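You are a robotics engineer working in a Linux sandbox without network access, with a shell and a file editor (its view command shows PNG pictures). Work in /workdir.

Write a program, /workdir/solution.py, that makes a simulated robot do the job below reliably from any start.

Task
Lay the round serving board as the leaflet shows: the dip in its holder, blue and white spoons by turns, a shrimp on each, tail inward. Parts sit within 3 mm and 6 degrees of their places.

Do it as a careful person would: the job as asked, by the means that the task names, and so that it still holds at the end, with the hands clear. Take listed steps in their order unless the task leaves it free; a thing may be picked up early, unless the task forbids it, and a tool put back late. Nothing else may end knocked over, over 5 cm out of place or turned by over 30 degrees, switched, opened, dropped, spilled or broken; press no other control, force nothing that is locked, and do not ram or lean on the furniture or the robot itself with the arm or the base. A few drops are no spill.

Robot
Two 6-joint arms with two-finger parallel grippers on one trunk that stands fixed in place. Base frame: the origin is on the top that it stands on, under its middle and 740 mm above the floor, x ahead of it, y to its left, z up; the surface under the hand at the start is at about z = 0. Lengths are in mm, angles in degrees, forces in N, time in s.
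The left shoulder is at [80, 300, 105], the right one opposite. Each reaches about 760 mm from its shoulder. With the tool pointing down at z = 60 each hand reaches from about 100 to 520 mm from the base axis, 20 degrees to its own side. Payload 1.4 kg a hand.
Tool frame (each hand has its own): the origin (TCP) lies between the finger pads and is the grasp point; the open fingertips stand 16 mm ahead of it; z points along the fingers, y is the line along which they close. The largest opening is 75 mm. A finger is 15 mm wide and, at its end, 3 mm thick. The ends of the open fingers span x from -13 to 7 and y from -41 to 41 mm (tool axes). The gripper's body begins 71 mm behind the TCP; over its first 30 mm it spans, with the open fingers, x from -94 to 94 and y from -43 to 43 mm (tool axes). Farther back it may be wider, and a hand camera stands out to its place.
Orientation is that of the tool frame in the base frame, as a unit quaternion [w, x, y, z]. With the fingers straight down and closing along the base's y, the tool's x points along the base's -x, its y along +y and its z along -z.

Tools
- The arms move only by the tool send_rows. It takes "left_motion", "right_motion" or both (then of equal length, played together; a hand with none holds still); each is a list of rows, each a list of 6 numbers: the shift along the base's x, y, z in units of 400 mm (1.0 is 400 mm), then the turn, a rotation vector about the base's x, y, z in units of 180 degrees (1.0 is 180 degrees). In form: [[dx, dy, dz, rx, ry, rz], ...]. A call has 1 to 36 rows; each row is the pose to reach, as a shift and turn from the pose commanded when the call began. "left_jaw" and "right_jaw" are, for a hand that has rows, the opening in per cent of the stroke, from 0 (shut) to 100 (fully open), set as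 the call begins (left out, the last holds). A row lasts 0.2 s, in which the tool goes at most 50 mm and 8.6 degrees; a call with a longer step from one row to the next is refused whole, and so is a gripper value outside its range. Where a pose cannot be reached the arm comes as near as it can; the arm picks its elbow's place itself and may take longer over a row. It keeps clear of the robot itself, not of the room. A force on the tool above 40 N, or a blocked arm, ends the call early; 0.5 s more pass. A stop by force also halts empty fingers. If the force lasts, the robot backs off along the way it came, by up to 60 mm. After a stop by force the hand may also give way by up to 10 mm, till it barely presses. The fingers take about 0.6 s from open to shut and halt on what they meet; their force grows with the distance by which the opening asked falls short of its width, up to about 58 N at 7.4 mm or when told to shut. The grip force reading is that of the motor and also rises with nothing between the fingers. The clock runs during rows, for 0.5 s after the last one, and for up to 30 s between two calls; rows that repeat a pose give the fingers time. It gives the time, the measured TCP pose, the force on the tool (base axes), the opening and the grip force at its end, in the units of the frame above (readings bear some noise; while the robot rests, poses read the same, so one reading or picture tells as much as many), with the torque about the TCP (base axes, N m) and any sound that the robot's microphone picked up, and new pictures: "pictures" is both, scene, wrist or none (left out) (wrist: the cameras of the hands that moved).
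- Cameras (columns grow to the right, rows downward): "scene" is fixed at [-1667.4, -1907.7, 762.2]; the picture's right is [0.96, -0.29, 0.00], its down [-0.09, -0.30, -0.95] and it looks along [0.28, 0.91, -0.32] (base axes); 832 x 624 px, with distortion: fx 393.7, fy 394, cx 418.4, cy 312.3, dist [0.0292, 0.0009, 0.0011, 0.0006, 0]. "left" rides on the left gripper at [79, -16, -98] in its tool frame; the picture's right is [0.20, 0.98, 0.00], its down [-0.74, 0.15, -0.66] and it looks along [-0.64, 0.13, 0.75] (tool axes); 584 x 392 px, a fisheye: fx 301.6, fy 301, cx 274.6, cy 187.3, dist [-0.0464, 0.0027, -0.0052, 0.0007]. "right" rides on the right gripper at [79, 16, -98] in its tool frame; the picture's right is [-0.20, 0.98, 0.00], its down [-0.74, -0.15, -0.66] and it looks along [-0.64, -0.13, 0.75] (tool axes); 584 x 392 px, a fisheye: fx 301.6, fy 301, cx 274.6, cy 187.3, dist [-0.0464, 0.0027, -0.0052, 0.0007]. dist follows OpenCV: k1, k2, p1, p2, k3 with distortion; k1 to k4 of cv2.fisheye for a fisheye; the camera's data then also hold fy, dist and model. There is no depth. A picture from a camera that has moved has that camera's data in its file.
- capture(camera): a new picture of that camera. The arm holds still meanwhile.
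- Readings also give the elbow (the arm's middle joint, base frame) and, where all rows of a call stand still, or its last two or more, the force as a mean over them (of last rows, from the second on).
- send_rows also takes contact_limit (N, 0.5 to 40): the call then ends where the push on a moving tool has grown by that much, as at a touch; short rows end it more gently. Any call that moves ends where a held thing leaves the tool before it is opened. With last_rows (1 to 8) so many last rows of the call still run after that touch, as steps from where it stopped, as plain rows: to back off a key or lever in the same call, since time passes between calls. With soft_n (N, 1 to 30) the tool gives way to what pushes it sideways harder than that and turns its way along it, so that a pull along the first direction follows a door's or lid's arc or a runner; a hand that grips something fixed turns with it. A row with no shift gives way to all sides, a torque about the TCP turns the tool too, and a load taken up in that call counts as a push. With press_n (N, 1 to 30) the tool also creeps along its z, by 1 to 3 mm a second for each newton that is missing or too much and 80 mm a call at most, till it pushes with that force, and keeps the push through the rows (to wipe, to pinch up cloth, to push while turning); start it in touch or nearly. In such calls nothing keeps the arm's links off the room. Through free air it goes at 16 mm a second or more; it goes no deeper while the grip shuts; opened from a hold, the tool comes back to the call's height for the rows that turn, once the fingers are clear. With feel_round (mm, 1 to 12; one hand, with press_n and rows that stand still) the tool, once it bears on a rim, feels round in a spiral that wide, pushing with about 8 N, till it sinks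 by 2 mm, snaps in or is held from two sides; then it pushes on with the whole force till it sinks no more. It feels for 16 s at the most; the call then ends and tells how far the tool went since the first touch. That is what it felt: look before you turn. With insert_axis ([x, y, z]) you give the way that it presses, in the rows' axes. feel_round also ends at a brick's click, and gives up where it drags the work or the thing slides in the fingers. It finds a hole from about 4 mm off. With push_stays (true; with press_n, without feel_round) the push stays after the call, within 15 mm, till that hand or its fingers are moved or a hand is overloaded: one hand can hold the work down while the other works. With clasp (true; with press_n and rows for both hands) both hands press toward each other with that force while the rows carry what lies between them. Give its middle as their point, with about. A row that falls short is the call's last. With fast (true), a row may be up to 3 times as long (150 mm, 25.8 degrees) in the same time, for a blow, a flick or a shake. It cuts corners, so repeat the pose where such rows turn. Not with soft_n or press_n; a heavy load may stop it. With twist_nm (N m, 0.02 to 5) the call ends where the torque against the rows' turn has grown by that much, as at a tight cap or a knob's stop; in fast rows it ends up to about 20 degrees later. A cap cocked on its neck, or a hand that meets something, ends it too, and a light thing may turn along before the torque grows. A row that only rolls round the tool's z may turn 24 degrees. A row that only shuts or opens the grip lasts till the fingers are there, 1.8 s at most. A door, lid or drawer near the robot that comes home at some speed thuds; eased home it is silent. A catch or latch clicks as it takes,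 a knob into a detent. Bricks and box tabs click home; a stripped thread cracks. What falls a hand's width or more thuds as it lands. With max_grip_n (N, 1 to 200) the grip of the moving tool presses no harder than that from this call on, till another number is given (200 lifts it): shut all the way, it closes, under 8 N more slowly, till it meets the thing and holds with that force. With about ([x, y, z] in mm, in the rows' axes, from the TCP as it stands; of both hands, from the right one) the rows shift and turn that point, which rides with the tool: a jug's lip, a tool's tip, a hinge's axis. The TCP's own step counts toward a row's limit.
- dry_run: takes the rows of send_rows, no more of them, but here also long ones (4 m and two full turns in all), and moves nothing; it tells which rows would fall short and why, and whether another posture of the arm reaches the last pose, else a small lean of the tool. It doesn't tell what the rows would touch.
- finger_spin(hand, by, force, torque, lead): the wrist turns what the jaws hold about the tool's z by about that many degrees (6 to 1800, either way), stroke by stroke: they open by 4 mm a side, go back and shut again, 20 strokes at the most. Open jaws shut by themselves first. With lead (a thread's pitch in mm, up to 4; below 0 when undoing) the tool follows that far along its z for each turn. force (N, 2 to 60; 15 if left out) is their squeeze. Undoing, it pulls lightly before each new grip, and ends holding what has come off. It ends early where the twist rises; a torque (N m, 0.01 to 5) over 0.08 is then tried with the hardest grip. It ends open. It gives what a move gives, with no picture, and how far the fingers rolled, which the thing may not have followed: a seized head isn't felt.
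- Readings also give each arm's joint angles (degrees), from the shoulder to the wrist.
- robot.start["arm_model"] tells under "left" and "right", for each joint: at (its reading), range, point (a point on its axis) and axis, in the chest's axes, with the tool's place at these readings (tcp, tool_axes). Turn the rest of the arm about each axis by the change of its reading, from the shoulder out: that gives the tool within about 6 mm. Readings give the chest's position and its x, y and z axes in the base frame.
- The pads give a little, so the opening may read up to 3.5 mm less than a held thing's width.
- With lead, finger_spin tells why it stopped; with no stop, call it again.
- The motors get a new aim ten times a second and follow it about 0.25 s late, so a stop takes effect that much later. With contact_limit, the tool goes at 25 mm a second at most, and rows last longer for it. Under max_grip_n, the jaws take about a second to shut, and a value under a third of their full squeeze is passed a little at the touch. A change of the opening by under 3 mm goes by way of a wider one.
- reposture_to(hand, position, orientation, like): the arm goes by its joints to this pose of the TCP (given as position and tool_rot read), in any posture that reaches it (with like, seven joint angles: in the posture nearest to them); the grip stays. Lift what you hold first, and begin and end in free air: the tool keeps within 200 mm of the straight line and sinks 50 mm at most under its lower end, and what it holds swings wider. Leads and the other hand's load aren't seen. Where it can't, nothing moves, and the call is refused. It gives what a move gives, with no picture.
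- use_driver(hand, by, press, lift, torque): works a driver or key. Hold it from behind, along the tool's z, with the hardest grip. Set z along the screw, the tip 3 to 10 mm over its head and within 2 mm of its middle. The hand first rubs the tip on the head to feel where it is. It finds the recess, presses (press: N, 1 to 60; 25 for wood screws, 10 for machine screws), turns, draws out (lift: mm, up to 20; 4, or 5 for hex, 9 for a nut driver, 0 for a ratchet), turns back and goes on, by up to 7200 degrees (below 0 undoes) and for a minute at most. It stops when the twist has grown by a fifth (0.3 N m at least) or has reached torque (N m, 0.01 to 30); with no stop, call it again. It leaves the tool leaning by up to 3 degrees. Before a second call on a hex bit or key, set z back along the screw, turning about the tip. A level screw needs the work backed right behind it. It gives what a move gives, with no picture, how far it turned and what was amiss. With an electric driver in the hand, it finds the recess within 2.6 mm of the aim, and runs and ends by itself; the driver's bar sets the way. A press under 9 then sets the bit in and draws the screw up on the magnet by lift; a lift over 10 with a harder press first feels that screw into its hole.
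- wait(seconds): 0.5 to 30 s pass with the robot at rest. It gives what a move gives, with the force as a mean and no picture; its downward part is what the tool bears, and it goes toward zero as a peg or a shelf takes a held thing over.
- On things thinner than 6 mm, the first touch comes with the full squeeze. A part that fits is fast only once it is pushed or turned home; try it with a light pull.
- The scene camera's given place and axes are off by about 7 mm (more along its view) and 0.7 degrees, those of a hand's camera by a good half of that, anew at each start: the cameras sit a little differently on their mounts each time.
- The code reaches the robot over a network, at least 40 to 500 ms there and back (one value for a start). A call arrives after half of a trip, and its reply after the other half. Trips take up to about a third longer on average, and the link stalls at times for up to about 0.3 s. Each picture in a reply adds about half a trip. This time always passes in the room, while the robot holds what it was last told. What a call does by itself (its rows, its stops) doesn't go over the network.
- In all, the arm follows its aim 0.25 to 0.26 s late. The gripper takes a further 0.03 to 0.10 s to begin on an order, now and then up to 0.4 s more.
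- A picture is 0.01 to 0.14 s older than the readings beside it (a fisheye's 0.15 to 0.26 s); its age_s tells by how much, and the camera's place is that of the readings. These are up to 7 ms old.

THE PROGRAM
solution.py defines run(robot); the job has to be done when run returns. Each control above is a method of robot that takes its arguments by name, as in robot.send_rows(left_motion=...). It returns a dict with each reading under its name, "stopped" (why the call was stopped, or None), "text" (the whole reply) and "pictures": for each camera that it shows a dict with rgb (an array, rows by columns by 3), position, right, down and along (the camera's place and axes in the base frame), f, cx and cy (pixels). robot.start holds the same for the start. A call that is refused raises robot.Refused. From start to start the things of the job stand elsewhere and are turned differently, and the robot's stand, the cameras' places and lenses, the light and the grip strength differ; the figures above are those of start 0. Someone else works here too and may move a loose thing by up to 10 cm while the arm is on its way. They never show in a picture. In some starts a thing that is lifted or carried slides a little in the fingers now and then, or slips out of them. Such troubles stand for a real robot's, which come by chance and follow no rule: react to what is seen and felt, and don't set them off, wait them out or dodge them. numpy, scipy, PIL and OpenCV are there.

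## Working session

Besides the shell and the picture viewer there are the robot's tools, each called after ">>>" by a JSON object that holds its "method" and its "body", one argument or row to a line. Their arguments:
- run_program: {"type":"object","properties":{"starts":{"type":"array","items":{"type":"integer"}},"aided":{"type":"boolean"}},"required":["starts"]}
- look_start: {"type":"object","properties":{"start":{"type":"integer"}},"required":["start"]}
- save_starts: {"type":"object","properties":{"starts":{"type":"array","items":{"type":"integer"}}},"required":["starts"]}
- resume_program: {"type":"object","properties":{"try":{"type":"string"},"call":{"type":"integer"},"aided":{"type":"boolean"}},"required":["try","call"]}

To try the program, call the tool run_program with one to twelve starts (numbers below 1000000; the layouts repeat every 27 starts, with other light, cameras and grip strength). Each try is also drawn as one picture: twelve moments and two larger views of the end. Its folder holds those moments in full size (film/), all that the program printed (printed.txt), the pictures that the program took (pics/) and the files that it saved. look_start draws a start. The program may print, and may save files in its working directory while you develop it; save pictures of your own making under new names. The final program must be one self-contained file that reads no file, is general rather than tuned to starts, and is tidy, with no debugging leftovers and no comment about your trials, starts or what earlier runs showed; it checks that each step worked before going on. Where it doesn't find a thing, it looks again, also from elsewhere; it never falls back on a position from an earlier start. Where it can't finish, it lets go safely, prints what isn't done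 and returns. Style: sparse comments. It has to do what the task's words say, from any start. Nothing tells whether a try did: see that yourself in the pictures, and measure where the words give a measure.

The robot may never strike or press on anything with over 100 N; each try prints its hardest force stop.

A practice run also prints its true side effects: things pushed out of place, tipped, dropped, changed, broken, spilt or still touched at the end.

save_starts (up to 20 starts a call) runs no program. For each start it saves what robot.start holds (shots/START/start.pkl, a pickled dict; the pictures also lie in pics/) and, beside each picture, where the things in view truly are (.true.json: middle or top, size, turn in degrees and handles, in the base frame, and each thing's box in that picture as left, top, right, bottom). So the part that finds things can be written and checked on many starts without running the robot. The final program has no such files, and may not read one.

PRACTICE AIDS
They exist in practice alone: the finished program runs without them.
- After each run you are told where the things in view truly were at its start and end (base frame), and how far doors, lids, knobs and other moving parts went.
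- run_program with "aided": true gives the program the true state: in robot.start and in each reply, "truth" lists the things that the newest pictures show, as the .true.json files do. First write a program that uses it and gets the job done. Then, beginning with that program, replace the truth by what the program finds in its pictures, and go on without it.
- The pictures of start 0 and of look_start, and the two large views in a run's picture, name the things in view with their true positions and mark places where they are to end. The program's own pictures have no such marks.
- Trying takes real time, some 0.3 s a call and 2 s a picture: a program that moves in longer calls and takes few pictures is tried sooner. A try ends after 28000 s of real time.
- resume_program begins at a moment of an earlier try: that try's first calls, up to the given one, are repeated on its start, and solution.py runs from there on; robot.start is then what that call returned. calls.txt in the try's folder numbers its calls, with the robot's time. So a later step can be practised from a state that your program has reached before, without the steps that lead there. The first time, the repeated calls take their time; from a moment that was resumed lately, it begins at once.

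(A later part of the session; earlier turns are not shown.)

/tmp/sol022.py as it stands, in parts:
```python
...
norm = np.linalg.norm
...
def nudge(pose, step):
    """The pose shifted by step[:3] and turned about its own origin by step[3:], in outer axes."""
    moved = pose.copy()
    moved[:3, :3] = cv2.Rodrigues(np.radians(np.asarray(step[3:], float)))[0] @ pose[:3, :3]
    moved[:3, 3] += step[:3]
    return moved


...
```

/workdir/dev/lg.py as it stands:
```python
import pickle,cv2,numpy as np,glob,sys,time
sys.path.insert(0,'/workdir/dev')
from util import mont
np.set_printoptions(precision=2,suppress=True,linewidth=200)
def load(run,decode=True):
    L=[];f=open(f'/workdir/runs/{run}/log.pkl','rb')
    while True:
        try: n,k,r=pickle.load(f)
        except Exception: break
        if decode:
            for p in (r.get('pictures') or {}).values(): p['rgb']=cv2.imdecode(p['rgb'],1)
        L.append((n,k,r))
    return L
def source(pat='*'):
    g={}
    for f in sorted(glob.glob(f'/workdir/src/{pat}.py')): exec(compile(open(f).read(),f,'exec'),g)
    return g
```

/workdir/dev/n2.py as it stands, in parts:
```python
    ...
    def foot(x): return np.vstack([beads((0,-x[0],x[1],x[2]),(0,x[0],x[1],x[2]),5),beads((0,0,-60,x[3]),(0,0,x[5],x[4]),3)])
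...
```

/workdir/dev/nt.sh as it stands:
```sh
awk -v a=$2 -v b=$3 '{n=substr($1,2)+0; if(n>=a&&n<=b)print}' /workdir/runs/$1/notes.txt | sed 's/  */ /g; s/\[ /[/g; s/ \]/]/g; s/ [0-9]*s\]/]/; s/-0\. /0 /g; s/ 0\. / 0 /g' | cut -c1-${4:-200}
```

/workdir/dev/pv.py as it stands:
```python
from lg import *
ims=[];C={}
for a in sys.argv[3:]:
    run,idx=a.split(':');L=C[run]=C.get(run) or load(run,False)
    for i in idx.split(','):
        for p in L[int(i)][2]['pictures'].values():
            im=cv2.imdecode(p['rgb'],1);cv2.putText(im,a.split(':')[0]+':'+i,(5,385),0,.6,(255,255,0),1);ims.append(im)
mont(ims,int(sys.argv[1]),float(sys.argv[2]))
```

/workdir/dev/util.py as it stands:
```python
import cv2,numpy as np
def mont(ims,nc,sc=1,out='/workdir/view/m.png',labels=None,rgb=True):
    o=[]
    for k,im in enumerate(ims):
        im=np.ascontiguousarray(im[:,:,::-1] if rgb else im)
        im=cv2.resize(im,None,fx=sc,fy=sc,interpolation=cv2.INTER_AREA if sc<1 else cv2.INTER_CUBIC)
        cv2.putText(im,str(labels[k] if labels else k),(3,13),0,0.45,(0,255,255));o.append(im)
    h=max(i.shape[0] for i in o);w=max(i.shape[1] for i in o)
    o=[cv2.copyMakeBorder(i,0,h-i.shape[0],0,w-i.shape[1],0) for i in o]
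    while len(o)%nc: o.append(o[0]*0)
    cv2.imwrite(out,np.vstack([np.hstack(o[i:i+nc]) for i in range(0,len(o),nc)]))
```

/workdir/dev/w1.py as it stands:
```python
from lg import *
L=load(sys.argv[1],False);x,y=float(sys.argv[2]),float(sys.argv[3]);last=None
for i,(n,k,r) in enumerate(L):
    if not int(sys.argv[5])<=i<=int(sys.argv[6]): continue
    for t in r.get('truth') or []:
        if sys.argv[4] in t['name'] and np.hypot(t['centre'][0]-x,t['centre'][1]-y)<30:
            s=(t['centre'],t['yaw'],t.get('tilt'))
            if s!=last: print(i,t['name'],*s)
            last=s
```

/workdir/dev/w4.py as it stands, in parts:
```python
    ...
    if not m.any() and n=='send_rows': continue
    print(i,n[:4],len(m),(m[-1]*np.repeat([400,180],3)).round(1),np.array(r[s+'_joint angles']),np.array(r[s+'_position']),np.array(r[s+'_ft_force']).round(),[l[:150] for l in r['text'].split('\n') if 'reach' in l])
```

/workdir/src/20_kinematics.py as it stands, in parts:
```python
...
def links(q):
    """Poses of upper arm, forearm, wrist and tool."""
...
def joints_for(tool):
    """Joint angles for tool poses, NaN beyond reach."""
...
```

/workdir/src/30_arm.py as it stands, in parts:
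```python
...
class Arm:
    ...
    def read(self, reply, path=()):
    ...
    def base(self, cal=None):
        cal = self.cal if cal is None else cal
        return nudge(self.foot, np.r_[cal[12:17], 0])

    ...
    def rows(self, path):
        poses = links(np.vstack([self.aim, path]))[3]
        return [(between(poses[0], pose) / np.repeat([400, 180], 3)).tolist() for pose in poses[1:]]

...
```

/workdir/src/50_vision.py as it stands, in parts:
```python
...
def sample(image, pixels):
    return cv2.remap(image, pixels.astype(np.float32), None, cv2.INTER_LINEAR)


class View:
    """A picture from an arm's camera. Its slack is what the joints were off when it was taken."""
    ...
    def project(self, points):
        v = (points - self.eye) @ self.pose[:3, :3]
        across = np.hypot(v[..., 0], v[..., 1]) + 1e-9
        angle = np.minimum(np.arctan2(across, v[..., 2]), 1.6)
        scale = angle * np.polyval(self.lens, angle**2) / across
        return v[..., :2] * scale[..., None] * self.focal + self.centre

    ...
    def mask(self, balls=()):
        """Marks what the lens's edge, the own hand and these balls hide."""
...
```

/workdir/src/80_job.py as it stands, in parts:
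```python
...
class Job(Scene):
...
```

```bash
cd /workdir/dev && python w1.py 028_start72 154 243 spoon 200 1300 | cut -c1-70 | sed 's/blue tasting spoon//' | awk '{printf "%s |", $0}' | sed 's/\.0//g' | cut -c1-2500; echo; sh nt.sh 028_start72 700 1300 140 | grep 'plan\|deliver\|fetch\| set \|put back' | grep -v 'plan shrimp' | tail -42; sh nt.sh 028_start72 1255 1300 150 | grep inspect | tail -14 | head -8
```

```text
334  [152, 240, 47] -180 0 |336  [152, 241, 45] -180 0 |338  [152, 241, 41] -180 3 |340  [152, 241, 40] -180 4 |342  [152, 241, 40] -180 5 |344  [153, 242, 39] -179 6 |543  [153, 242, 39] -180 6 |549  [152, 241, 46] -180 1 |551  [152, 241, 45] -180 1 |553  [151, 242, 41] -180 4 |555  [151, 242, 41] -180 5 |557  [152, 242, 41] -180 8 |584  [150, 241, 49] -180 0 |586  [152, 241, 44] -180 1 |588  [150, 242, 45] -180 1 |590  [151, 241, 41] -180 4 |592  [152, 241, 41] -180 6 |594  [152, 241, 41] -180 7 |595  [152, 241, 41] -180 8 |598  [152, 242, 41] 180 8 |616  [152, 242, 41] -180 8 |622  [151, 240, 47] -179 1 |624  [152, 240, 45] -179 1 |626  [151, 241, 45] -179 1 |628  [150, 241, 41] -179 4 |630  [150, 241, 41] -180 4 |632  [151, 241, 41] -180 5 |636  [152, 241, 41] -179 9 |724  [152, 242, 40] 178 5 |730  [152, 241, 49] -180 1 |732  [151, 241, 44] -180 2 |734  [151, 241, 41] -179 5 |739  [151, 241, 41] -179 6 |740  [152, 241, 41] -179 8 |827  [152, 241, 41] -178 9 |828  [153, 242, 39] 176 6 |1024  [154, 242, 39] 176 6 |1026  [154, 242, 39] 175 9 |1028  [154, 243, 39] 177 6 |1032  [154, 243, 39] 176 6 |1081  [154, 243, 39] 177 6 |1085  [154, 243, 39] 177 7 |1131  [154, 243, 39] 177 6 |1144  [154, 243, 39] 176 6 |1145  [154, 243, 39] 177 6 |1147  [154, 243, 39] 177 7 |1162  [153, 243, 39] 177 7 |1166  [153, 243, 39] 176 6 |1176  [154, 243, 39] 176 6 |1178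  [154, 243, 39] 177 6 |1182  [154, 243, 39] 177 7 |

[870] deliver 1 [220.8 326.2 40.5] [40.6 -20.8 52.2 61.9 -14.8 -80.2]
[885] set 0.9 [0.6 -0.4 0 0 -0.1 -0.9] | err [-0.7 -0.8 -0.] yaw 0.1 true tilt 0 z [27.0, 56.0]
[885] fetch left [0 14. -8.] [26.8 5.6 32.5 39.8 11.9 18.]
[897] deliver None [288. 602.9 13.9] [63.5 23. 12.4 39.7 -19.1 -19.]
[910] fetch left [0 0 -0.] [54.8 35.9 -10.3 63.6 1.1 -23.7]
[922] deliver None [288. 602.9 16.] [68.9 30. 6.4 46.7 -34. -12.1]
[931] fetch left [0 0 -0.] [54.8 35.5 -10. 63.8 1.1 -23.6]
[934] fetch left [0 0 -0.] [53.9 36.4 -11.2 64.7 0.9 -25.2]
[944] deliver None [288. 602.9 16.4] [69. 29.9 6.6 46.3 -34.2 -12.3]
[953] fetch left [0 0 -0.] [54.8 35.9 -10.8 64.1 1.1 -23.7]
[965] deliver 0 [318.8 327.1 40.5] [12.2 7.4 23.5 59.3 1.4 -48.7]
[975] set 0.94 [-0.9 0.3 0 -0.1 -0.1 -0.4] | err [-0.5 -0.1 0.] yaw -0.4 true tilt 0 z [27.0, 56.0]
[983] plan white spoon [219.1 325.7 17.] seat 1 2.73
[983] fetch left [180. 0 -0.] [-3.1 -16.4 47.8 58.3 0.3 55.7]
[993] deliver 1 [220.5 326.3 17.] [-3. -16.4 47.4 58.5 0.1 56.4]
[1009] set 0.88 [-0.9 -1.3 -0.1 0.1 0 0.7] | err [0.3 -1. -0.1] yaw -0.3 true tilt 0 z [17.0, 51.0]
[1017] fetch left [180. 0 -0.] [-21.5 -20.5 47.5 62.5 0 -19.]
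[1029] deliver None [201.4 -35.7 13.5] [-61.4 22.2 9.9 49.4 -2.3 -45.1]
[1038] fetch left [180. 0 8.] [-23.2 -8.8 40.9 58.4 -8. -83.5]
[1048] deliver 3 [221.9 156.5 40.5] [-23.6 -8.8 40.7 58.7 -7.7 -84.2]
[1060] set 0.81 [-0.8 -1.3 -0.1 0 0 -0.2] | err [0.3 -0.7 -0.1] yaw -0.2 true tilt 0 z [27.0, 56.0]
[1060] fetch left [180. 0 -0.] [-62.1 29.5 -0.5 59.9 -0.4 -44.6]
[1070] deliver 2 [172.1 240.9 40.5] [-20.4 -21. 48. 62.9 0.3 -21.4]
[1084] set 0.8 [-0.2 0.5 0 -0.1 0 -0.6] | err [0.3 -1.1 -1.] yaw -0.6 true tilt 6 z [24.0, 61.0]
[1096] fetch left [180. 0 -0.] [-3.1 -16.9 45.3 61.3 0.3 57.3]
[1106] deliver 1 [220.4 326.6 40.5] [-2.7 -17.3 45.5 61.4 0.4 56.3]
[1120] set 0.8 [-1.4 0.2 0 0 0.1 0.3] | err [0 -0.9 -0.] yaw 0.3 true tilt 0 z [27.0, 56.0]
[1120] fetch left [180. 0 -0.] [-17.8 -15.4 45.1 65.4 -1.8 -19.1]
[1132] deliver 2 [172.2 241.3 40.5] [-22.9 -20.1 47.3 63.9 2.6 -24.1]
[1146] set 0.82 [-0.3 1.5 0 -0.2 0 -0.5] | err [0.2 -0.2 -1.] yaw -1.5 true tilt 6 z [23.0, 61.0]
[1159] fetch left [180. 0 -0.] [-17.8 -15.7 45.2 65.3 -1.7 -19.2]
[1169] deliver 2 [172.4 241.2 40.5] [-22.4 -20.6 47.6 63.7 2. -23.5]
[1181] set 0.81 [-0.3 1.4 0 -0.2 0 0.] | err [0.2 -1.3 -1.] yaw -1.0 true tilt 6 z [24.0, 61.0]
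[1181] fetch left [0 0 -0.] [-32.1 16. 12.6 60.7 -0.1 27.1]
[1191] deliver 4 [320.2 157.7 40.5] [-32.9 15.4 13.5 60.1 1.3 27.2]
[1201] set 0.93 [0.7 -0.4 0 0.1 -0.1 -0.4] | err [-0.2 -0.1 -0.] yaw -0.4 true tilt 0 z [27.0, 56.0]
[1210] fetch left [0 0 -0.] [-9.1 20.8 6.5 62.2 0.2 -9.4]
[1220] deliver 5 [368.6 243.2 40.5] [-9.9 21.2 5.8 63. 1.4 -9.7]
[1230] set 0.93 [-0.7 -0.1 -0.1 0.1 0 -0.8] | err [-0.2 0 -0.] yaw 0.2 true tilt 0 z [27.0, 56.0]
[1238] fetch left [0 0 -0.] [12.7 6.6 24.3 58.7 0.5 -47.7]
[1248] deliver 0 [318.3 327. 40.5] [12. 7. 23.6 59.6 1.3 -48.9]
[1258] set 0.95 [-1.1 0 0 -0.1 -0.1 -0.6] | err [0.3 -0.3 0.] yaw -0.6 true tilt 0 z [27.0, 56.0]
[1266] inspect blue spoon 4 0.81 0.83 free -0.17 5.55 fault 0.55 [0.2 0.7 1.6] | err [0.1 0.2 0.] yaw -0.4 true tilt 0 z [17.0, 51.0]
[1266] inspect white spoon 3 0.95 0.95 free -0.27 1.25 fault 0.59 [1.1 -1.1 0.] | err [0.8 0.1 0.] yaw -1.0 true tilt 0 z [17.0, 51.0]
[1266] inspect blue spoon 0 0.86 0.88 free -0.78 3.13 fault 0.35 [-0.5 0.7 0.2] | err [-0.1 -0.6 0.] yaw -0.8 true tilt 0 z [17.0, 51.0]
[1266] inspect holder 0 0.87 0.89 free -0.54 1.54 fault 0.12 [-0.2 -0.4 -0.] | err [0.3 -0.4 0.] yaw 0.0 true tilt 0 z [17.0, 45.0]
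[1266] inspect white spoon 1 0.78 0.79 free 0.88 3.39 fault 0.6 [-0.3 1.1 1.] | err [0.1 -0.6 0.] yaw -0.0 true tilt 0 z [17.0, 51.0]
[1266] inspect blue spoon 2 0.86 0.86 free 0.58 6.08 fault 0.81 [0.4 -0.2 -3.4] | err [-0.8 -0.4 -5.] yaw -0.4 true tilt 7 z [15.0, 63.0]
[1266] inspect white spoon 5 0.82 0.83 free 0.85 0.63 fault 0.36 [-0.9 0.1 0.4] | err [-0.4 -0.6 0.] yaw -0.6 true tilt 0 z [17.0, 51.0]
[1266] inspect dip 0 0.98 0.99 free -0.3 0.68 fault 0.12 [0 -0.5 -0.] | err [0.4 -0.3 -0.5] yaw 0.0 true tilt 0 z [28.0, 69.0]
```

View /workdir/runs/028_start72/film.png

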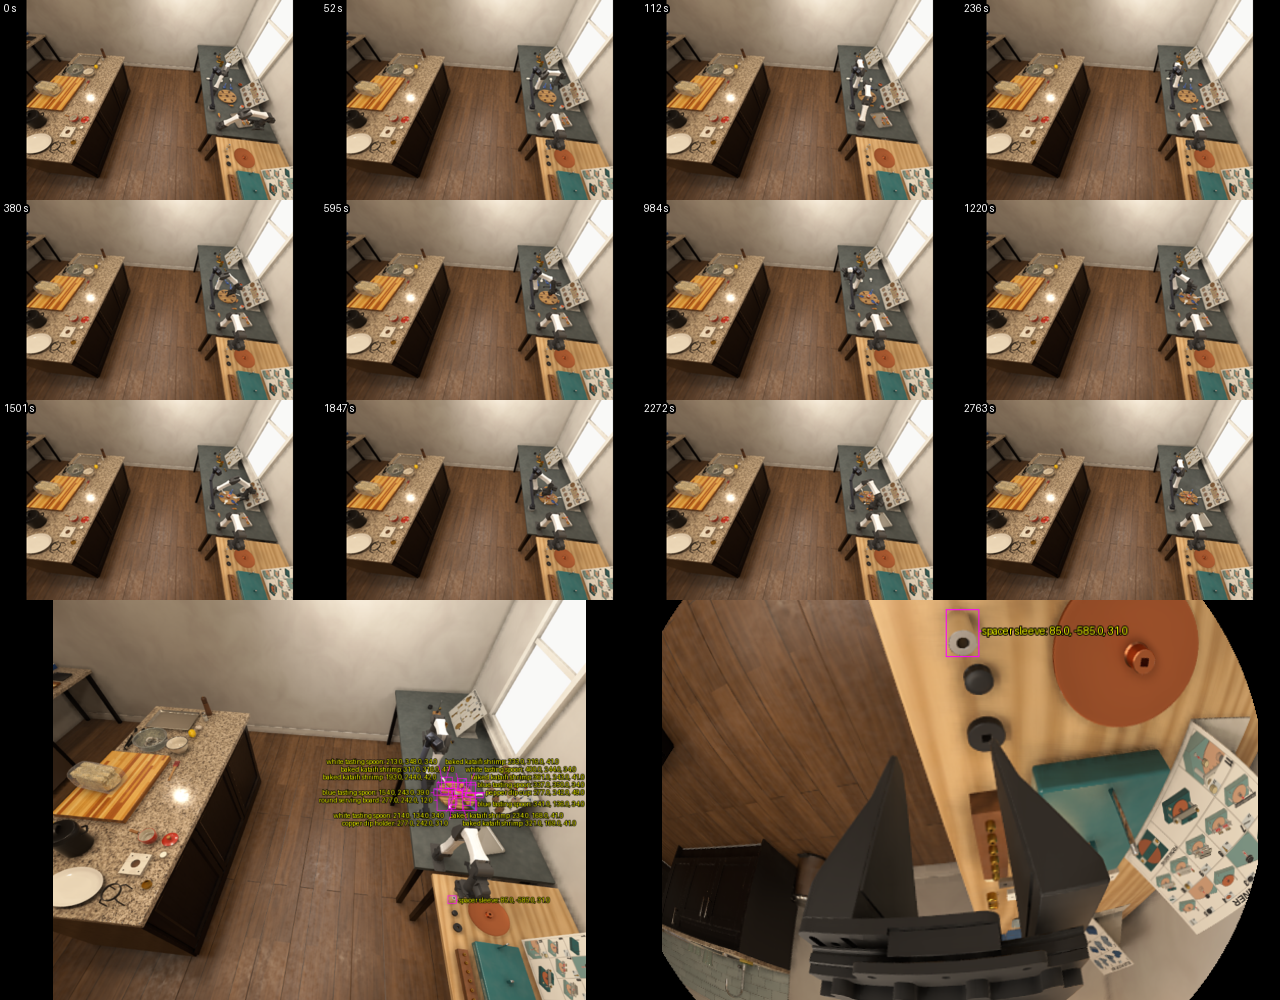

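```bash
cd /workdir/dev && cat > w6.py <<'E'
from lg import *
for f in sorted(glob.glob('../runs/02[1-8]_*/log.pkl')):
    run=f.split('/')[2]
    if int(run.split('start')[1])%27 not in (4,7,11,18,25,5,19,15): continue
    L=load(run,False);o=[]
    for i,(n,k,r) in enumerate(L):
        for t in r.get('truth') or []:
            c=np.array(t['centre'])
            if 'spoon' in t['name'] and 32<c[2]<44:
                a=np.radians(t['yaw']);tip=c[:2]+59*np.array([np.cos(a),np.sin(a)])-(60,300*np.sign(c[1]))
                if np.hypot(*tip)<85: o.append((i,tip.round(),t['yaw'],t['tilt'],c[2]))
    cal=pickle.load(open(f'../runs/{run}/cal.pkl','rb'))
    if o: print(run,'max tilt',max(o,key=lambda x:x[3])[1:],'last',o[-1][1:],cal[int(c[1]<0) if 0 else int(int(run.split('start')[1])%27 in (4,7,11,19,15))][0][12:14])
E
python w6.py | sed 's/array//g;s/np.float64//g'; python pv.py 3 .9 028_start72:349,351,353,355,1262,1264
```

```text
021_start25 max tilt (([ 30., -44.]), 177.0, 10, (42.0)) last (([ 34., -40.]), 175.0, 0, (34.0)) [ 4.91 -0.59]
021_start4 max tilt (([50., 24.]), 147.0, 1, (39.0)) last (([52., 25.]), 147.0, 0, (34.0)) [ 5.71 -0.33]
022_start19 max tilt (([ 37., -75.]), -170.0, 6, (41.0)) last (([ 39., -75.]), -170.0, 5, (40.0)) [-5.37 -1.44]
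022_start61 max tilt (([56.,  9.]), 153.0, 2, (36.0)) last (([56.,  8.]), 153.0, 0, (34.0)) [-4.19 -3.81]
022_start65 max tilt (([43., 20.]), 155.0, 11, (40.0)) last (([43., 19.]), 155.0, 0, (34.0)) [-6.53 -0.8 ]
027_start72 max tilt (([ 37., -54.]), -179.0, 6, (41.0)) last (([ 39., -49.]), 178.0, 0, (34.0)) [-2.75 -1.06]
027_start79 max tilt (([ 41., -57.]), 177.0, 9, (41.0)) last (([ 41., -54.]), 174.0, 0, (34.0)) [ 5.11 -0.35]
027_start88 max tilt (([61.,  7.]), 154.0, 1, (38.0)) last (([61.,  6.]), 154.0, 0, (34.0)) [-4.91 -3.71]
027_start92 max tilt (([44., 19.]), 155.0, 2, (38.0)) last (([44., 20.]), 154.0, 0, (34.0)) [-6.62 -0.8 ]
028_start72 max tilt (([ 33., -60.]), -179.0, 9, (41.0)) last (([ 35., -54.]), 177.0, 7, (39.0)) [-2.93 -1.04]
028_start88 max tilt (([60.,  7.]), 154.0, 1, (38.0)) last (([60.,  6.]), 154.0, 0, (34.0)) [-4.85 -3.65]
```

View /workdir/view/m.png

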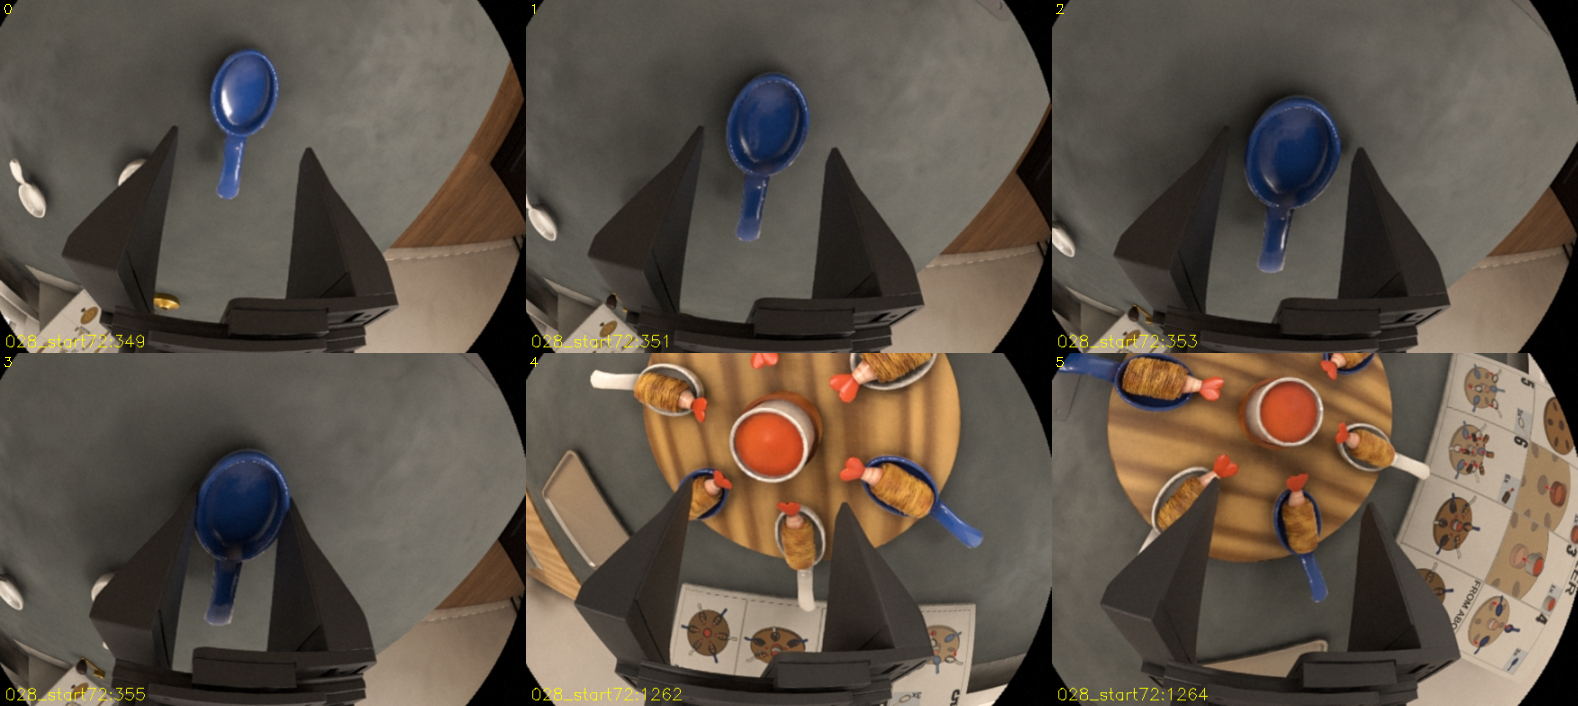

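```bash
cd /workdir/dev && cat > w7.py <<'E'
from lg import *
ims=[]
for a in sys.argv[1:]:
    run,x,y,lo=a.split(':');L=load(run,False);P=np.array([float(x),float(y),45]);c=[]
    for i,(n,k,r) in enumerate(L):
        for cam,p in (r.get('pictures') or {}).items():
            if cam=='scene' or i<int(lo): continue
            d=P-p['position'];v=np.array([p['right'],p['down'],p['along']])@d;th=np.arctan2(np.hypot(*v[:2]),v[2]);u=v[:2]/np.hypot(*v[:2])*th*300+(275,187)
            if 50<u[0]<500 and 30<u[1]<(200 if 150<u[0]<420 else 300): c.append((np.linalg.norm(d),i,u,p,d/np.linalg.norm(d)))
    ch=[]
    for e in sorted(c,key=lambda e:e[0]):
        if all(e[4]@o[4]<.96 for o in ch): ch.append(e)
    for d,i,u,p,_ in ch[:3]:
        im=(255*(cv2.imdecode(p['rgb'],1)/255)**.65).astype(np.uint8);cv2.putText(im,run+':%d'%i,(5,385),0,.6,(255,255,0),1);cv2.circle(im,u.astype(int),2,(0,255,0),-1);ims.append(im)
mont(ims,3,.9)
E
python w7.py 028_start72:85:245:335 022_start19:90:-375:200; sh nt.sh 022_start19 0 900 150 | grep 'inspect.*tilt [1-9]'
```

```text
(no output)
```

View /workdir/view/m.png

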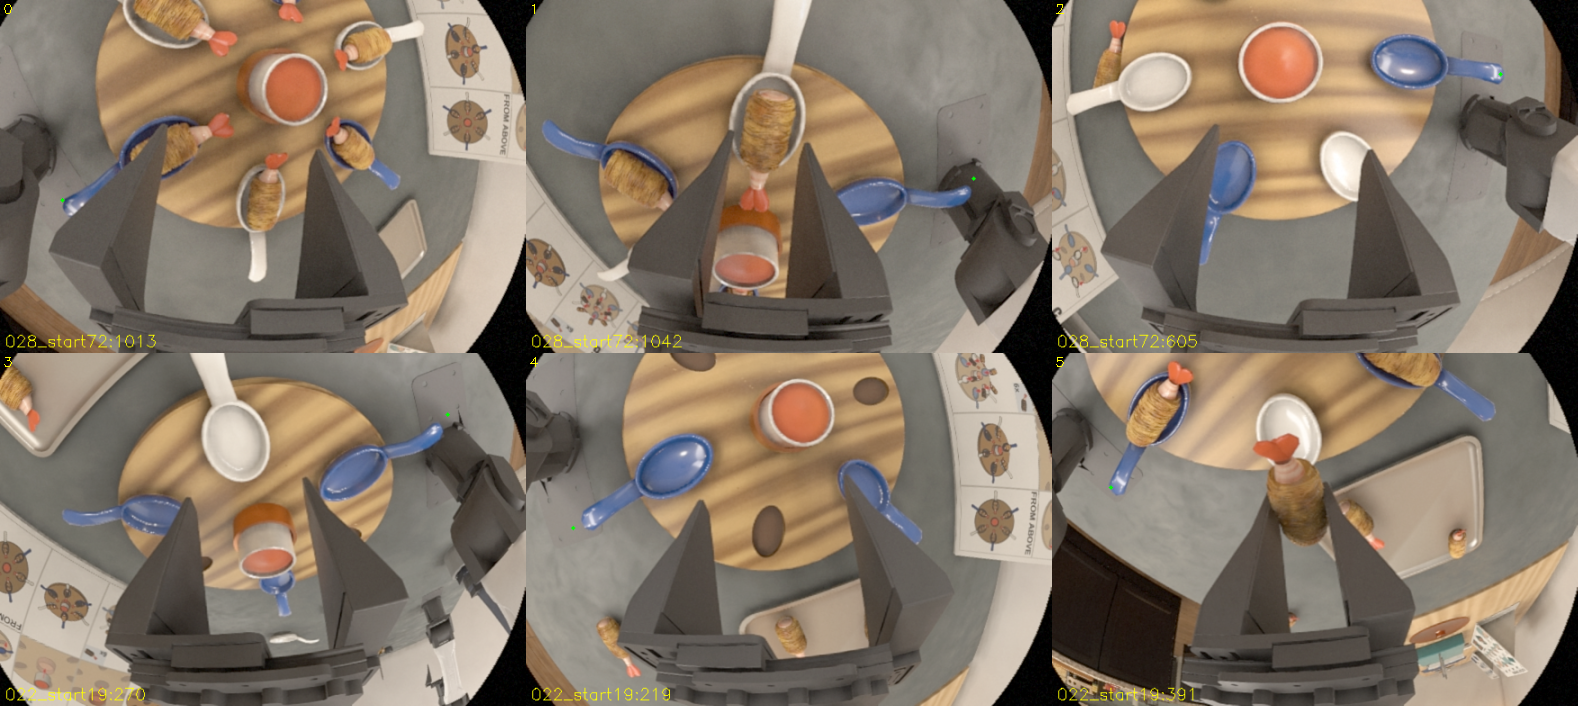

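```bash
cd /workdir/dev && for a in "022_start19 156 -365" "021_start25 152 255" "027_start72 157 249" "027_start79 160 240" "022_start65 157 -305" "027_start92 157 -305"; do set -- $a; echo "== $1 $(grep -m1 '  board \[' ../runs/$1/notes.txt | sed 's/  */ /g'| cut -c10-80)"; python w1.py $a spoon 100 1300 | sed 's/[a-z]* tasting spoon//;s/\.0//g' | awk '$4+0<47{printf "%s |", $0}' | cut -c1-700; echo; done; python - <<'E'
import pickle,numpy as np
for s in (11,18,19,25,4,7):
    d=pickle.load(open(f'/workdir/shots/{s}/start.pkl','rb'));m=d['arm_model']['left'];print(s,d['chest position'],str(m)[:130])
E
```

```text
== 022_start19  board [ 280.9 -342.9 -0.1] 10.05 est-true [ 2.9 -0.3 -1.2] yaw 0.0 til
167  [155, -365, 46] -170 1 |169  [155, -365, 42] -170 3 |171  [155, -365, 41] -170 6 |173  [157, -365, 40] -170 5 |175  [158, -366, 34] -167 0 |

== 021_start25  board [264.4 247.5 -0.1] 58.04 est-true [-6.9 8.2 -1.1] yaw 0.0 tilt 0
298  [151, 252, 46] 178 2 |302  [151, 252, 46] 178 1 |311  [151, 252, 45] 178 1 |312  [148, 254, 41] 178 3 |314  [147, 254, 41] 178 4 |326  [149, 253, 42] 177 10 |344  [149, 254, 42] 178 9 |352  [150, 253, 45] 177 1 |354  [149, 253, 41] 178 4 |356  [149, 253, 41] 178 5 |358  [150, 253, 41] 178 7 |359  [150, 253, 41] 178 8 |360  [154, 252, 39] 178 6 |362  [154, 253, 39] 179 6 |463  [154, 253, 39] 178 6 |534  [153, 255, 34] 175 0 |539  [153, 255, 34] 175 1 |540  [153, 255, 34] 175 0 |

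== 027_start72  board [259.6 269.9 0. ] 2.21 est-true [-6.4 -0.9 -1.1] yaw 0.2 tilt 0.
226  [156, 247, 43] -180 2 |228  [156, 247, 41] -179 6 |230  [159, 247, 39] -180 5 |232  [158, 249, 34] 178 0 |

== 027_start79  board [264.5 247.3 -0.1] 57.92 est-true [-7.1 8. -1.1] yaw -0.1 tilt 0
395  [159, 240, 46] 176 0 |397  [159, 240, 41] 176 3 |399  [159, 240, 41] 177 5 |401  [160, 240, 41] 177 9 |425  [160, 240, 46] 176 0 |427  [160, 240, 40] 177 0 |429  [160, 240, 36] 177 1 |431  [160, 240, 34] 174 0 |

== 022_start65  board [ 273.9 -361.8 0. ] 33.98 est-true [ 8.3 -5.4 -1.1] yaw -0.0 til
296  [156, -306, 45] 155 4 |298  [153, -307, 42] 155 5 |302  [153, -307, 41] 155 5 |303  [154, -307, 41] 155 5 |304  [154, -307, 41] 155 6 |306  [156, -305, 40] 155 11 |328  [156, -307, 41] 156 9 |334  [156, -306, 34] 155 0 |

== 027_start92  board [ 273.6 -361.7 -0. ] 33.99 est-true [ 8.1 -5.1 -1.1] yaw -0.0 ti
305  [158, -305, 45] 155 1 |307  [157, -306, 38] 155 2 |309  [158, -306, 37] 155 2 |313  [157, -306, 34] 154 0 |

11 [-0.0, -0.0, 104.9] {'at': [0.5, 25.58, 0.0, 73.38, 82.07, 89.58, 0.63], 'range': [[-148.0, 173.0], [-88.0, 118.0], [0.0, 0.0], [2.0, 175.0], [-88.0, 
18 [-0.0, 0.2, 104.8] {'at': [-62.12, 21.73, 0.0, 81.86, 75.96, 90.44, -61.71], 'range': [[-148.0, 173.0], [-88.0, 118.0], [0.0, 0.0], [2.0, 175.0], [-8
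19 [0.1, 0.1, 105.0] {'at': [0.54, 25.34, 0.0, 76.33, 79.18, 89.64, 0.6], 'range': [[-148.0, 173.0], [-88.0, 118.0], [0.0, 0.0], [2.0, 175.0], [-88.0, 
25 [-0.0, -0.0, 105.0] {'at': [0.59, 25.28, 0.0, 77.44, 78.12, 89.51, 0.56], 'range': [[-148.0, 173.0], [-88.0, 118.0], [0.0, 0.0], [2.0, 175.0], [-88.0,
4 [0.2, -0.1, 105.0] {'at': [0.57, 25.3, 0.0, 75.7, 80.38, 89.55, 0.66], 'range': [[-148.0, 173.0], [-88.0, 118.0], [0.0, 0.0], [2.0, 175.0], [-88.0, 8
7 [-0.2, 0.1, 104.9] {'at': [0.5, 25.35, 0.0, 76.72, 78.55, 89.5, 0.62], 'range': [[-148.0, 173.0], [-88.0, 118.0], [0.0, 0.0], [2.0, 175.0], [-88.0, 8
```

```bash
cd /workdir/dev && cat sv.py | head -30 | cut -c1-200; cat > w8.py <<'E'
from sv import *
ims=[]
for run,side,off in (('027_start79',0,-10.6),('027_start92',1,9.9),('028_start72',0,-6.4)):
    L=load(run,False);cal=pickle.load(open(f'../runs/{run}/cal.pkl','rb'))
    class R: start=L[0][2]
    arm=Arm(R,('left','right')[side]);arm.cal,arm.mount,arm.grey=cal[side]
    y=arm.foot[1,3];A=np.stack(np.meshgrid(np.arange(150,-10,-.5),np.arange(y+130,y-130,-.5),[0.],indexing='ij'),-1)[:,:,0];S=[]
    for n,k,r in L[1:]:
        p=(r.get('pictures') or {}).get(arm.side)
        if not p: continue
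        arm.read(r);v=View(arm,{**p,'rgb':cv2.imdecode(p['rgb'],1)});v.mask()
        if v.eye[0]>230 or abs(v.eye[1]-y)>250: continue
        u=v.project(A);f=sample(v.free,u)
        if f.mean()>.5: S.append(np.where(f[...,None]>.99,sample(v.rgb,u),np.nan))
    im=np.nan_to_num(np.nanmedian(S[::max(1,len(S)//25)],0));im=np.clip((im-30)*3,0,255).astype(np.uint8).copy()
    for x,c in((arm.base()[0,3],(0,255,0)),(60+off,(255,0,0))):
        for dy in(-100,0,100): cv2.circle(im,(260+2*dy,int((150-x)*2)),3,c,-1)
    ims.append(im);print(len(S))
mont(ims,3,1)
E
python w8.py 2>&1 | tail -3
```

```text
"""scene of a logged run, with its saved calibration"""
from lg import *
G=source('[1-8]0*');globals().update(G);G['note']=lambda *a:0
class R: pass
def views_of(run,last=9999,first=0):
    L=load(run,False)[:last+1];r=R();r.start=L[0][2];r.Refused=Exception;S=Job(r);V={}
    for a,(c,m,g) in zip(S.arms,pickle.load(open(f'/workdir/runs/{run}/cal.pkl','rb'))): a.cal,a.mount,a.grey=c,m,g
    for i,(n,k,rep) in enumerate(L[1:],1):
        for a in S.arms:
            if a.side+'_motion' in k:
                P=links(a.aim)[3];rows=joints_for(np.array([nudge(P,np.array(x)*np.repeat([400,180],3)) for x in k[a.side+'_motion']]))
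                a.read(rep,() if rep['stopped'] else rows);a.aim=a.q.copy() if rep['stopped'] else rows[-1]
        for a in S.arms:
            p=(rep.get('pictures') or {}).get(a.side)
            if p is not None and i>=first:
                v=View(a,{**p,'rgb':cv2.imdecode(p['rgb'],1)});v.mask(S.blocking(a));v.truth=rep.get('truth');v.i=i;V[i if i not in V else -i]=v
    return S,V,L
def survey_end(run): return int(open(f'/workdir/runs/{run}/notes.txt').readline()[1:].split()[0])
def mosaic(views,area,h=0):
    tot=np.zeros(area.shape[:2]+(3,));W=np.zeros(area.shape[:2])
    for v in views:
        way=area+(0,0,h)-v.eye;near=(norm(way,axis=2)<560)&(-way[...,2]>.33*norm(way,axis=2));px=np.full(area.shape[:2]+(2,),-9.);px[near]=v.project(v.eye+way[near]);near&=sample(v.free,px)>.99
        w=near*(-way[...,2]*(300/norm(way,axis=2))**3/300)**2;tot+=w[...,None]*sample(v.rgb,px)/v.arm.grey*80;W+=w
    return np.clip(tot/(W[...,None]+1e-6),0,255).astype(np.uint8)
def overlay(v,things,reach=4,gain=1.2,zoom=1,centre=None):
    im=np.clip(v.rgb*gain,0,255).astype(np.uint8);c=np.array([292,196.]) if centre is None else v.project(centre);M=np.array([[zoom,0,292-zoom*c[0]],[0,zoom,196-zoom*c[1]]]);im=cv2.warpAffine(im,M,(58
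    for t in things:
        for p in outline(v,t)[1]: cv2.circle(im,np.round((p*zoom+M[:,2])*8).astype(int),8,(255,0,0),-1,cv2.LINE_AA,3)
    for s in v.sights(things,reach):
        if s.count:
5
7
37
```

View /workdir/view/m.png

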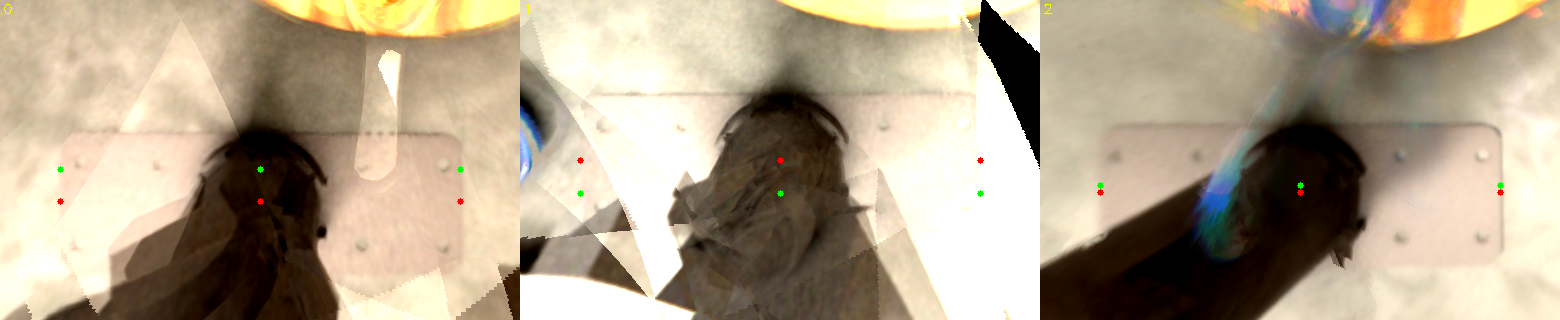

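```bash
cd /workdir/dev && cat > w9.py <<'E'
from sv import *
run,a,b=sys.argv[1],int(sys.argv[2]),int(sys.argv[3])
L=load(run,False)[:b];r=R();r.start=L[0][2];r.Refused=Exception;S=Job(r);np.set_printoptions(precision=1)
for i,(n,k,rep) in enumerate(L[1:],1):
    for A in S.arms:
        if k.get('hand')==A.side: A.aim=A.q.copy()
        if A.side+'_motion' in k:
            P=links(A.aim)[3];rows=joints_for(np.array([nudge(P,np.array(x)*np.repeat([400,180],3)) for x in k[A.side+'_motion']]))
            A.read(rep,());A.aim=A.q.copy() if rep['stopped'] else rows[-1]
            if i>=a: print(i,A.aim-A.q,np.array(rep[A.side+'_position']),np.array(rep[A.side+'_ft_force']),[t['centre'][:2] for t in rep.get('truth') or [] if 'board' in t['name']],(rep['stopped'] or '')[:40])
E
python w9.py 028_start88 120 137; python w9.py 028_start2 452 460; sh nt.sh 028_start2 402 460 130 | grep -v locate
```

```text
120 [ 0.1  0.5 -0.6 -0.8  0.6  0.5] [ 282.  -374.5   31.8] [-1.2 -0.6  0.1] [[275.0, -377.0]] 
121 [ 0.3  0.5 -0.6 -1.2  0.6  0.6] [ 287.9 -373.9   31.9] [-5.2 -0.2  0.8] [[275.0, -377.0]] 
122 [ 0.5  0.4 -0.7 -2.7  1.4  0.8] [ 288.6 -373.7   32.1] [-5.4  0.2  0.7] [[275.0, -377.0]] 
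123 [ 0.8  0.6 -1.  -3.8  2.1  1.1] [ 289.3 -373.7   32.6] [-6.8 -2.   1.7] [[275.0, -377.0]] 
124 [ 1.   0.4 -1.  -5.5  2.8  1.4] [ 289.7 -373.7   33. ] [-9.3 -2.   0.5] [[275.0, -377.0]] 
125 [ 1.1  0.5 -1.3 -6.7  3.6  1.6] [ 290.4 -373.4   33.1] [-8.2 -1.6  2.4] [[275.0, -377.0]] 
126 [ 1.1  0.4 -1.2 -8.   3.8  1.7] [ 293.8 -371.9   33.8] [-8.7 -1.5  2.1] [[277.0, -376.0]] 
127 [ 1.2  0.5 -1.3 -9.2  3.9  2. ] [ 296.  -371.    34.5] [-9.5 -1.9  4. ] [[279.0, -376.0]] 
128 [  1.1   0.5  -1.2 -10.4   3.9   2.2] [ 299.9 -369.9   35.2] [-9.9 -1.7  2.9] [[281.0, -375.0]] 
129 [-0.3 -0.7  0.8 -0.2  0.7 -0.5] [ 284.4 -374.9   31.7] [2.3 0.6 1.1] [[281.0, -375.0]] 
130 [ 0.1 -0.2  0.1 -0.1  0.  -0.2] [ 285.3 -374.7   91.4] [-0.1  0.2  0.4] [[281.0, -375.0]] 
131 [-0.4  0.6 -0.8  0.5  0.6 -0.6] [ 297.5 -385.4  128.9] [-1.8  1.5 -1.8] [[281.0, -375.0]] 
132 [-0.4  0.6 -0.8  0.6  0.6 -0.6] [ 297.6 -385.5  128.9] [-1.4  2.  -0.7] [[281.0, -375.0]] 
133 [-0.2 -0.7  0.9 -0.5  0.8  0.1] [ 279.6 -436.5  123.5] [ 1.3 -2.1  0.9] [[281.0, -375.0]] 
134 [-0.2 -0.7  0.9 -0.5  0.8  0.1] [ 279.5 -436.6  123.5] [ 1.  -1.4  0.6] [[281.0, -375.0]] 
135 [ 0.4  0.3 -0.5  0.2 -0.7 -0.2] [ 346.4 -379.2  136.3] [ 0.   0.4 -0.2] [[281.0, -375.0]] 
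136 [ 0.3  0.3 -0.4  0.2 -0.7 -0.1] [ 346.6 -378.8  136.4] [-0.9 -1.2 -0.9] [[281.0, -375.0]] 
452 [-0.1 -0.7 -0.4  0.5  0.3  0.5] [ 245.8 -497.9   82.8] [-0.6  1.1 -1.8] [[317.0, -366.0]] 
453 [-0.1 -0.6 -0.4  0.5  0.3  0.5] [ 245.7 -498.    82.9] [ 1.3  0.9 -0.5] [[317.0, -366.0]] 
454 [ 0.2 -0.3  0.2  0.   0.1  0.2] [ 244.8 -499.4   52. ] [ 0.7 -0.3  0.3] [[317.0, -366.0]] 
455 [ 0.2 -0.4  0.2 -0.   0.1  0.2] [ 244.8 -499.4   52. ] [ 0.8  0.2 -0.6] [[317.0, -366.0]] 
456 [0. 0. 0. 0. 0. 0.] [ 244.1 -500.1   37.2] [0.4 0.1 2.3] [[317.0, -366.0]] stopped in row 4 (right hand): the force
458 [-0.  -0.2  0.1 -0.1  0.1 -0. ] [ 245.5 -498.8   96.7] [ 0.5 -1.   0. ] [[317.0, -366.0]] 
459 [-0.1  0.8 -1.  -0.3  0.5 -0.3] [ 276.2 -507.4   82.7] [-2.6  1.9 -1.2] [[317.0, -366.0]] 
[405] miss 25 [0.2 -0.2 0.2 0.1 -0.2 -0.7]
[407] miss 0 [-0.4 -0.3 -10.4 0.1 0 -0.7]
[409] miss 0 [-0.3 -0.2 -10.2 -0.1 -0.4 -0.3]
[411] miss 0 [-0.1 0.1 -9.6 -0.5 -0.9 -0.3]
[413] miss 0 [0.1 -0.1 -9.2 -1. -1.4 -0.3]
[415] miss 0 [0.5 -0.3 -9.3 -0.9 -1.3 -0.4]
[417] miss 0 [0.1 -0.4 -9.5 -0.9 -1.4 -0.4]
[419] miss 0 [0.1 -0.3 -9.5 -1. -1.5 -0.1]
[421] miss 0 [0.3 -0.3 -9.3 -1.2 -2. 0.2]
[421] TROUBLE Trouble('the fingers do not get to the shrimp')
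[426] plan shrimp [245.1 -501.6 13.] seat 3 31.82
[426] fetch right [-125. -9. -16.] [-46.3 13.6 21.6 67.7 -15.6 103.4]
[430] miss 25 [0.5 -0.6 0.7 0 -0.4 -0.3]
[432] miss 0 [0.6 -0.9 -9.2 0.1 0 -0.5]
[434] miss 0 [1.1 -0.8 -8.7 -0.1 -0.2 -0.3]
[436] miss 0 [1.2 -0.6 -8.3 -0.5 -0.6 -0.2]
[438] miss 0 [1.1 -0.6 -8. -1. -0.8 -0.]
[440] miss 0 [1.1 -0.6 -7.7 -1.2 -1. -0.1]
[442] miss 0 [1. -0.7 -7.7 -1.6 -1.1 0.1]
[444] miss 0 [1.1 -0.7 -7.4 -2. -1.5 0.1]
[446] miss 0 [1.2 -0.8 -7.4 -2. -1.5 0.1]
[446] TROUBLE Trouble('the fingers do not get to the shrimp')
[451] plan shrimp [245.3 -501.6 13.3] seat 3 31.82
[451] fetch right [-125. -9. -16.] [-46.2 13.7 21.6 67.7 -15.7 103.4]
[455] miss 25 [-0.1 0.3 0.8 0 -0.2 -0.4]
[457] TROUBLE Trouble('stopped in row 4 (right hand): the force on the tool passed its limit at 40 N (the readings are from after 
[458] plan shrimp [244.7 -502. 13.6] seat 3 31.82
[458] prod -7.39 right [285.3 -512.9 20.3] [227.3 -497.3 20.3] 75.0 -26.08
```

```bash
cd /workdir/dev && python ev.py ../runs/028_start{0,3,10,88} | cut -c1-420; sh nt.sh 028_start3 352 400 120 | grep -v 'locate\|board\|gauge' | cut -c1-110;  sh nt.sh 028_start3 810 830 150 | grep inspect | awk '{for(i=1;i<=NF;i++) if($i=="fault"&&$(i+1)>.6) print}'; sh nt.sh 028_start88 170 215 150 | grep 'set\|inspect'
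```

```text
028_start0 n=14 alt worst 1.8 mm 4 deg | b1:0.6/0 b3:1.7/1 b5:1.7/2 d0:1.0/0 h0:0.0/0 s0:0.7/0 s1:0.7/1 s2:1.2/4 s3:0.4/0 s4:1.8/0 s5:1.1/0 w0:0.4/0 w2:1.2/0 w4:1.5/0
028_start3 n=14 alt worst 2.8 mm 3 deg | b0:1.2/0 b2:2.0/0 b4:2.0/3 d0:1.0/0 h0:1.0/0 s0:0.7/0 s1:1.5/0 s2:2.4/1 s3:2.5/0 s4:2.3/2 s5:0.5/0 w1:1.8/1 w3:2.8/1 w5:1.2/0
028_start10 n=14 alt worst 2.3 mm 2 deg | b1:1.3/0 b3:2.2/0 b5:1.1/1 d0:2.2/0 h0:1.4/0 s0:2.3/1 s1:1.9/0 s2:1.1/2 s3:1.5/0 s4:0.8/1 s5:1.1/0 w0:1.3/0 w2:1.1/1 w4:1.6/0
028_start88 n=8 alt worst 2.8 mm 1 deg | b0:0.9/0 b2:2.8/0 b4:0.9/0 d0:2.2/0 h0:1.0/0 w1:2.1/1 w3:0.6/0 w5:0.6/0
[353] miss [-0.3 0.6 -3.6 -0.7 -0.8 -0.1]
[355] miss [-0.6 0.5 -3.7 -1. -1.1 0.3]
[358] miss [1.7 -2.3 -7.7 -0.4 -0.7 -0.4]
[360] miss [0.4 -0.1 -7.8 0.1 -0.5 -0.2]
[362] miss [-0.3 0.4 -3.6 -0.4 -0.9 -0.1]
[364] miss [-0.4 0.4 -3.5 -0.5 -0.9 -0.]
[367] miss [1.3 -1.3 -8.7 -0.3 -0.5 -0.2]
[369] miss [-0.3 -0.1 -8.6 -0.1 -0.2 -0.2]
[371] miss [0.1 0.4 -5.5 -3.5 3.8 0.]
[373] miss [0.2 0.6 -5.2 -5. 5.3 0.2]
[376] miss [-0.1 -2.2 -9. -0.4 -0.3 -0.]
[378] miss [-0.8 -1.5 -7.9 -0.4 -0.4 -0.1]
[380] miss [-0.1 0.4 -8. 0.2 -0.6 0.1]
[382] miss [-1. 0.5 -3.7 -0.1 -1.1 0.]
[384] miss [-1. 0.5 -3.5 -0.2 -1.3 -0.]
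[384] TROUBLE Trouble('the white spoon does not go into its place')
[385] deliver None [34.8 101. 0.] [-91.8 -11. 47.6 49.3 5.1 -53.6]
[389] miss [-0.9 -0.5 -5.3 0 0.2 -0.1]
[391] miss [-0.9 -0.3 -1.7 -0.5 0.2 -0.1]
[393] miss [-0.8 -0.1 -1.5 -0.5 0.2 -0.1]
[396] plan white spoon [35.6 101.1 0.] seat 3 4.84
[396] fetch left [0 0 8.] [-115.5 -17. 53.5 52.6 7.6 102.]
[400] miss 25 [0. 0 -0.9 -0.1 -0.2 -0.3]
[824] inspect shrimp 2 0.95 0.95 free 0.23 1.09 fault 0.67 [0.6 1.9 1.7] | err [0 0 0.] yaw -0.3 true tilt 0 z [27.0, 56.0]
[184] set 0.92 [0.8 -0.3 -0.1 0 0. -0.] | err [-0.2 -0.3 -0.1] yaw 0.0 true tilt 0 z [17.0, 45.0]
[192] inspect board 0.95 [-0.2 -0.1 0 0 0 -0.]
[192] inspect holder 0 0.93 0.94 free -0.45 0.24 fault 0.24 [0.5 0.8 0.] | err [-0.1 -0.4 0.] yaw 0.0 true tilt 0 z [17.0, 45.0]
```

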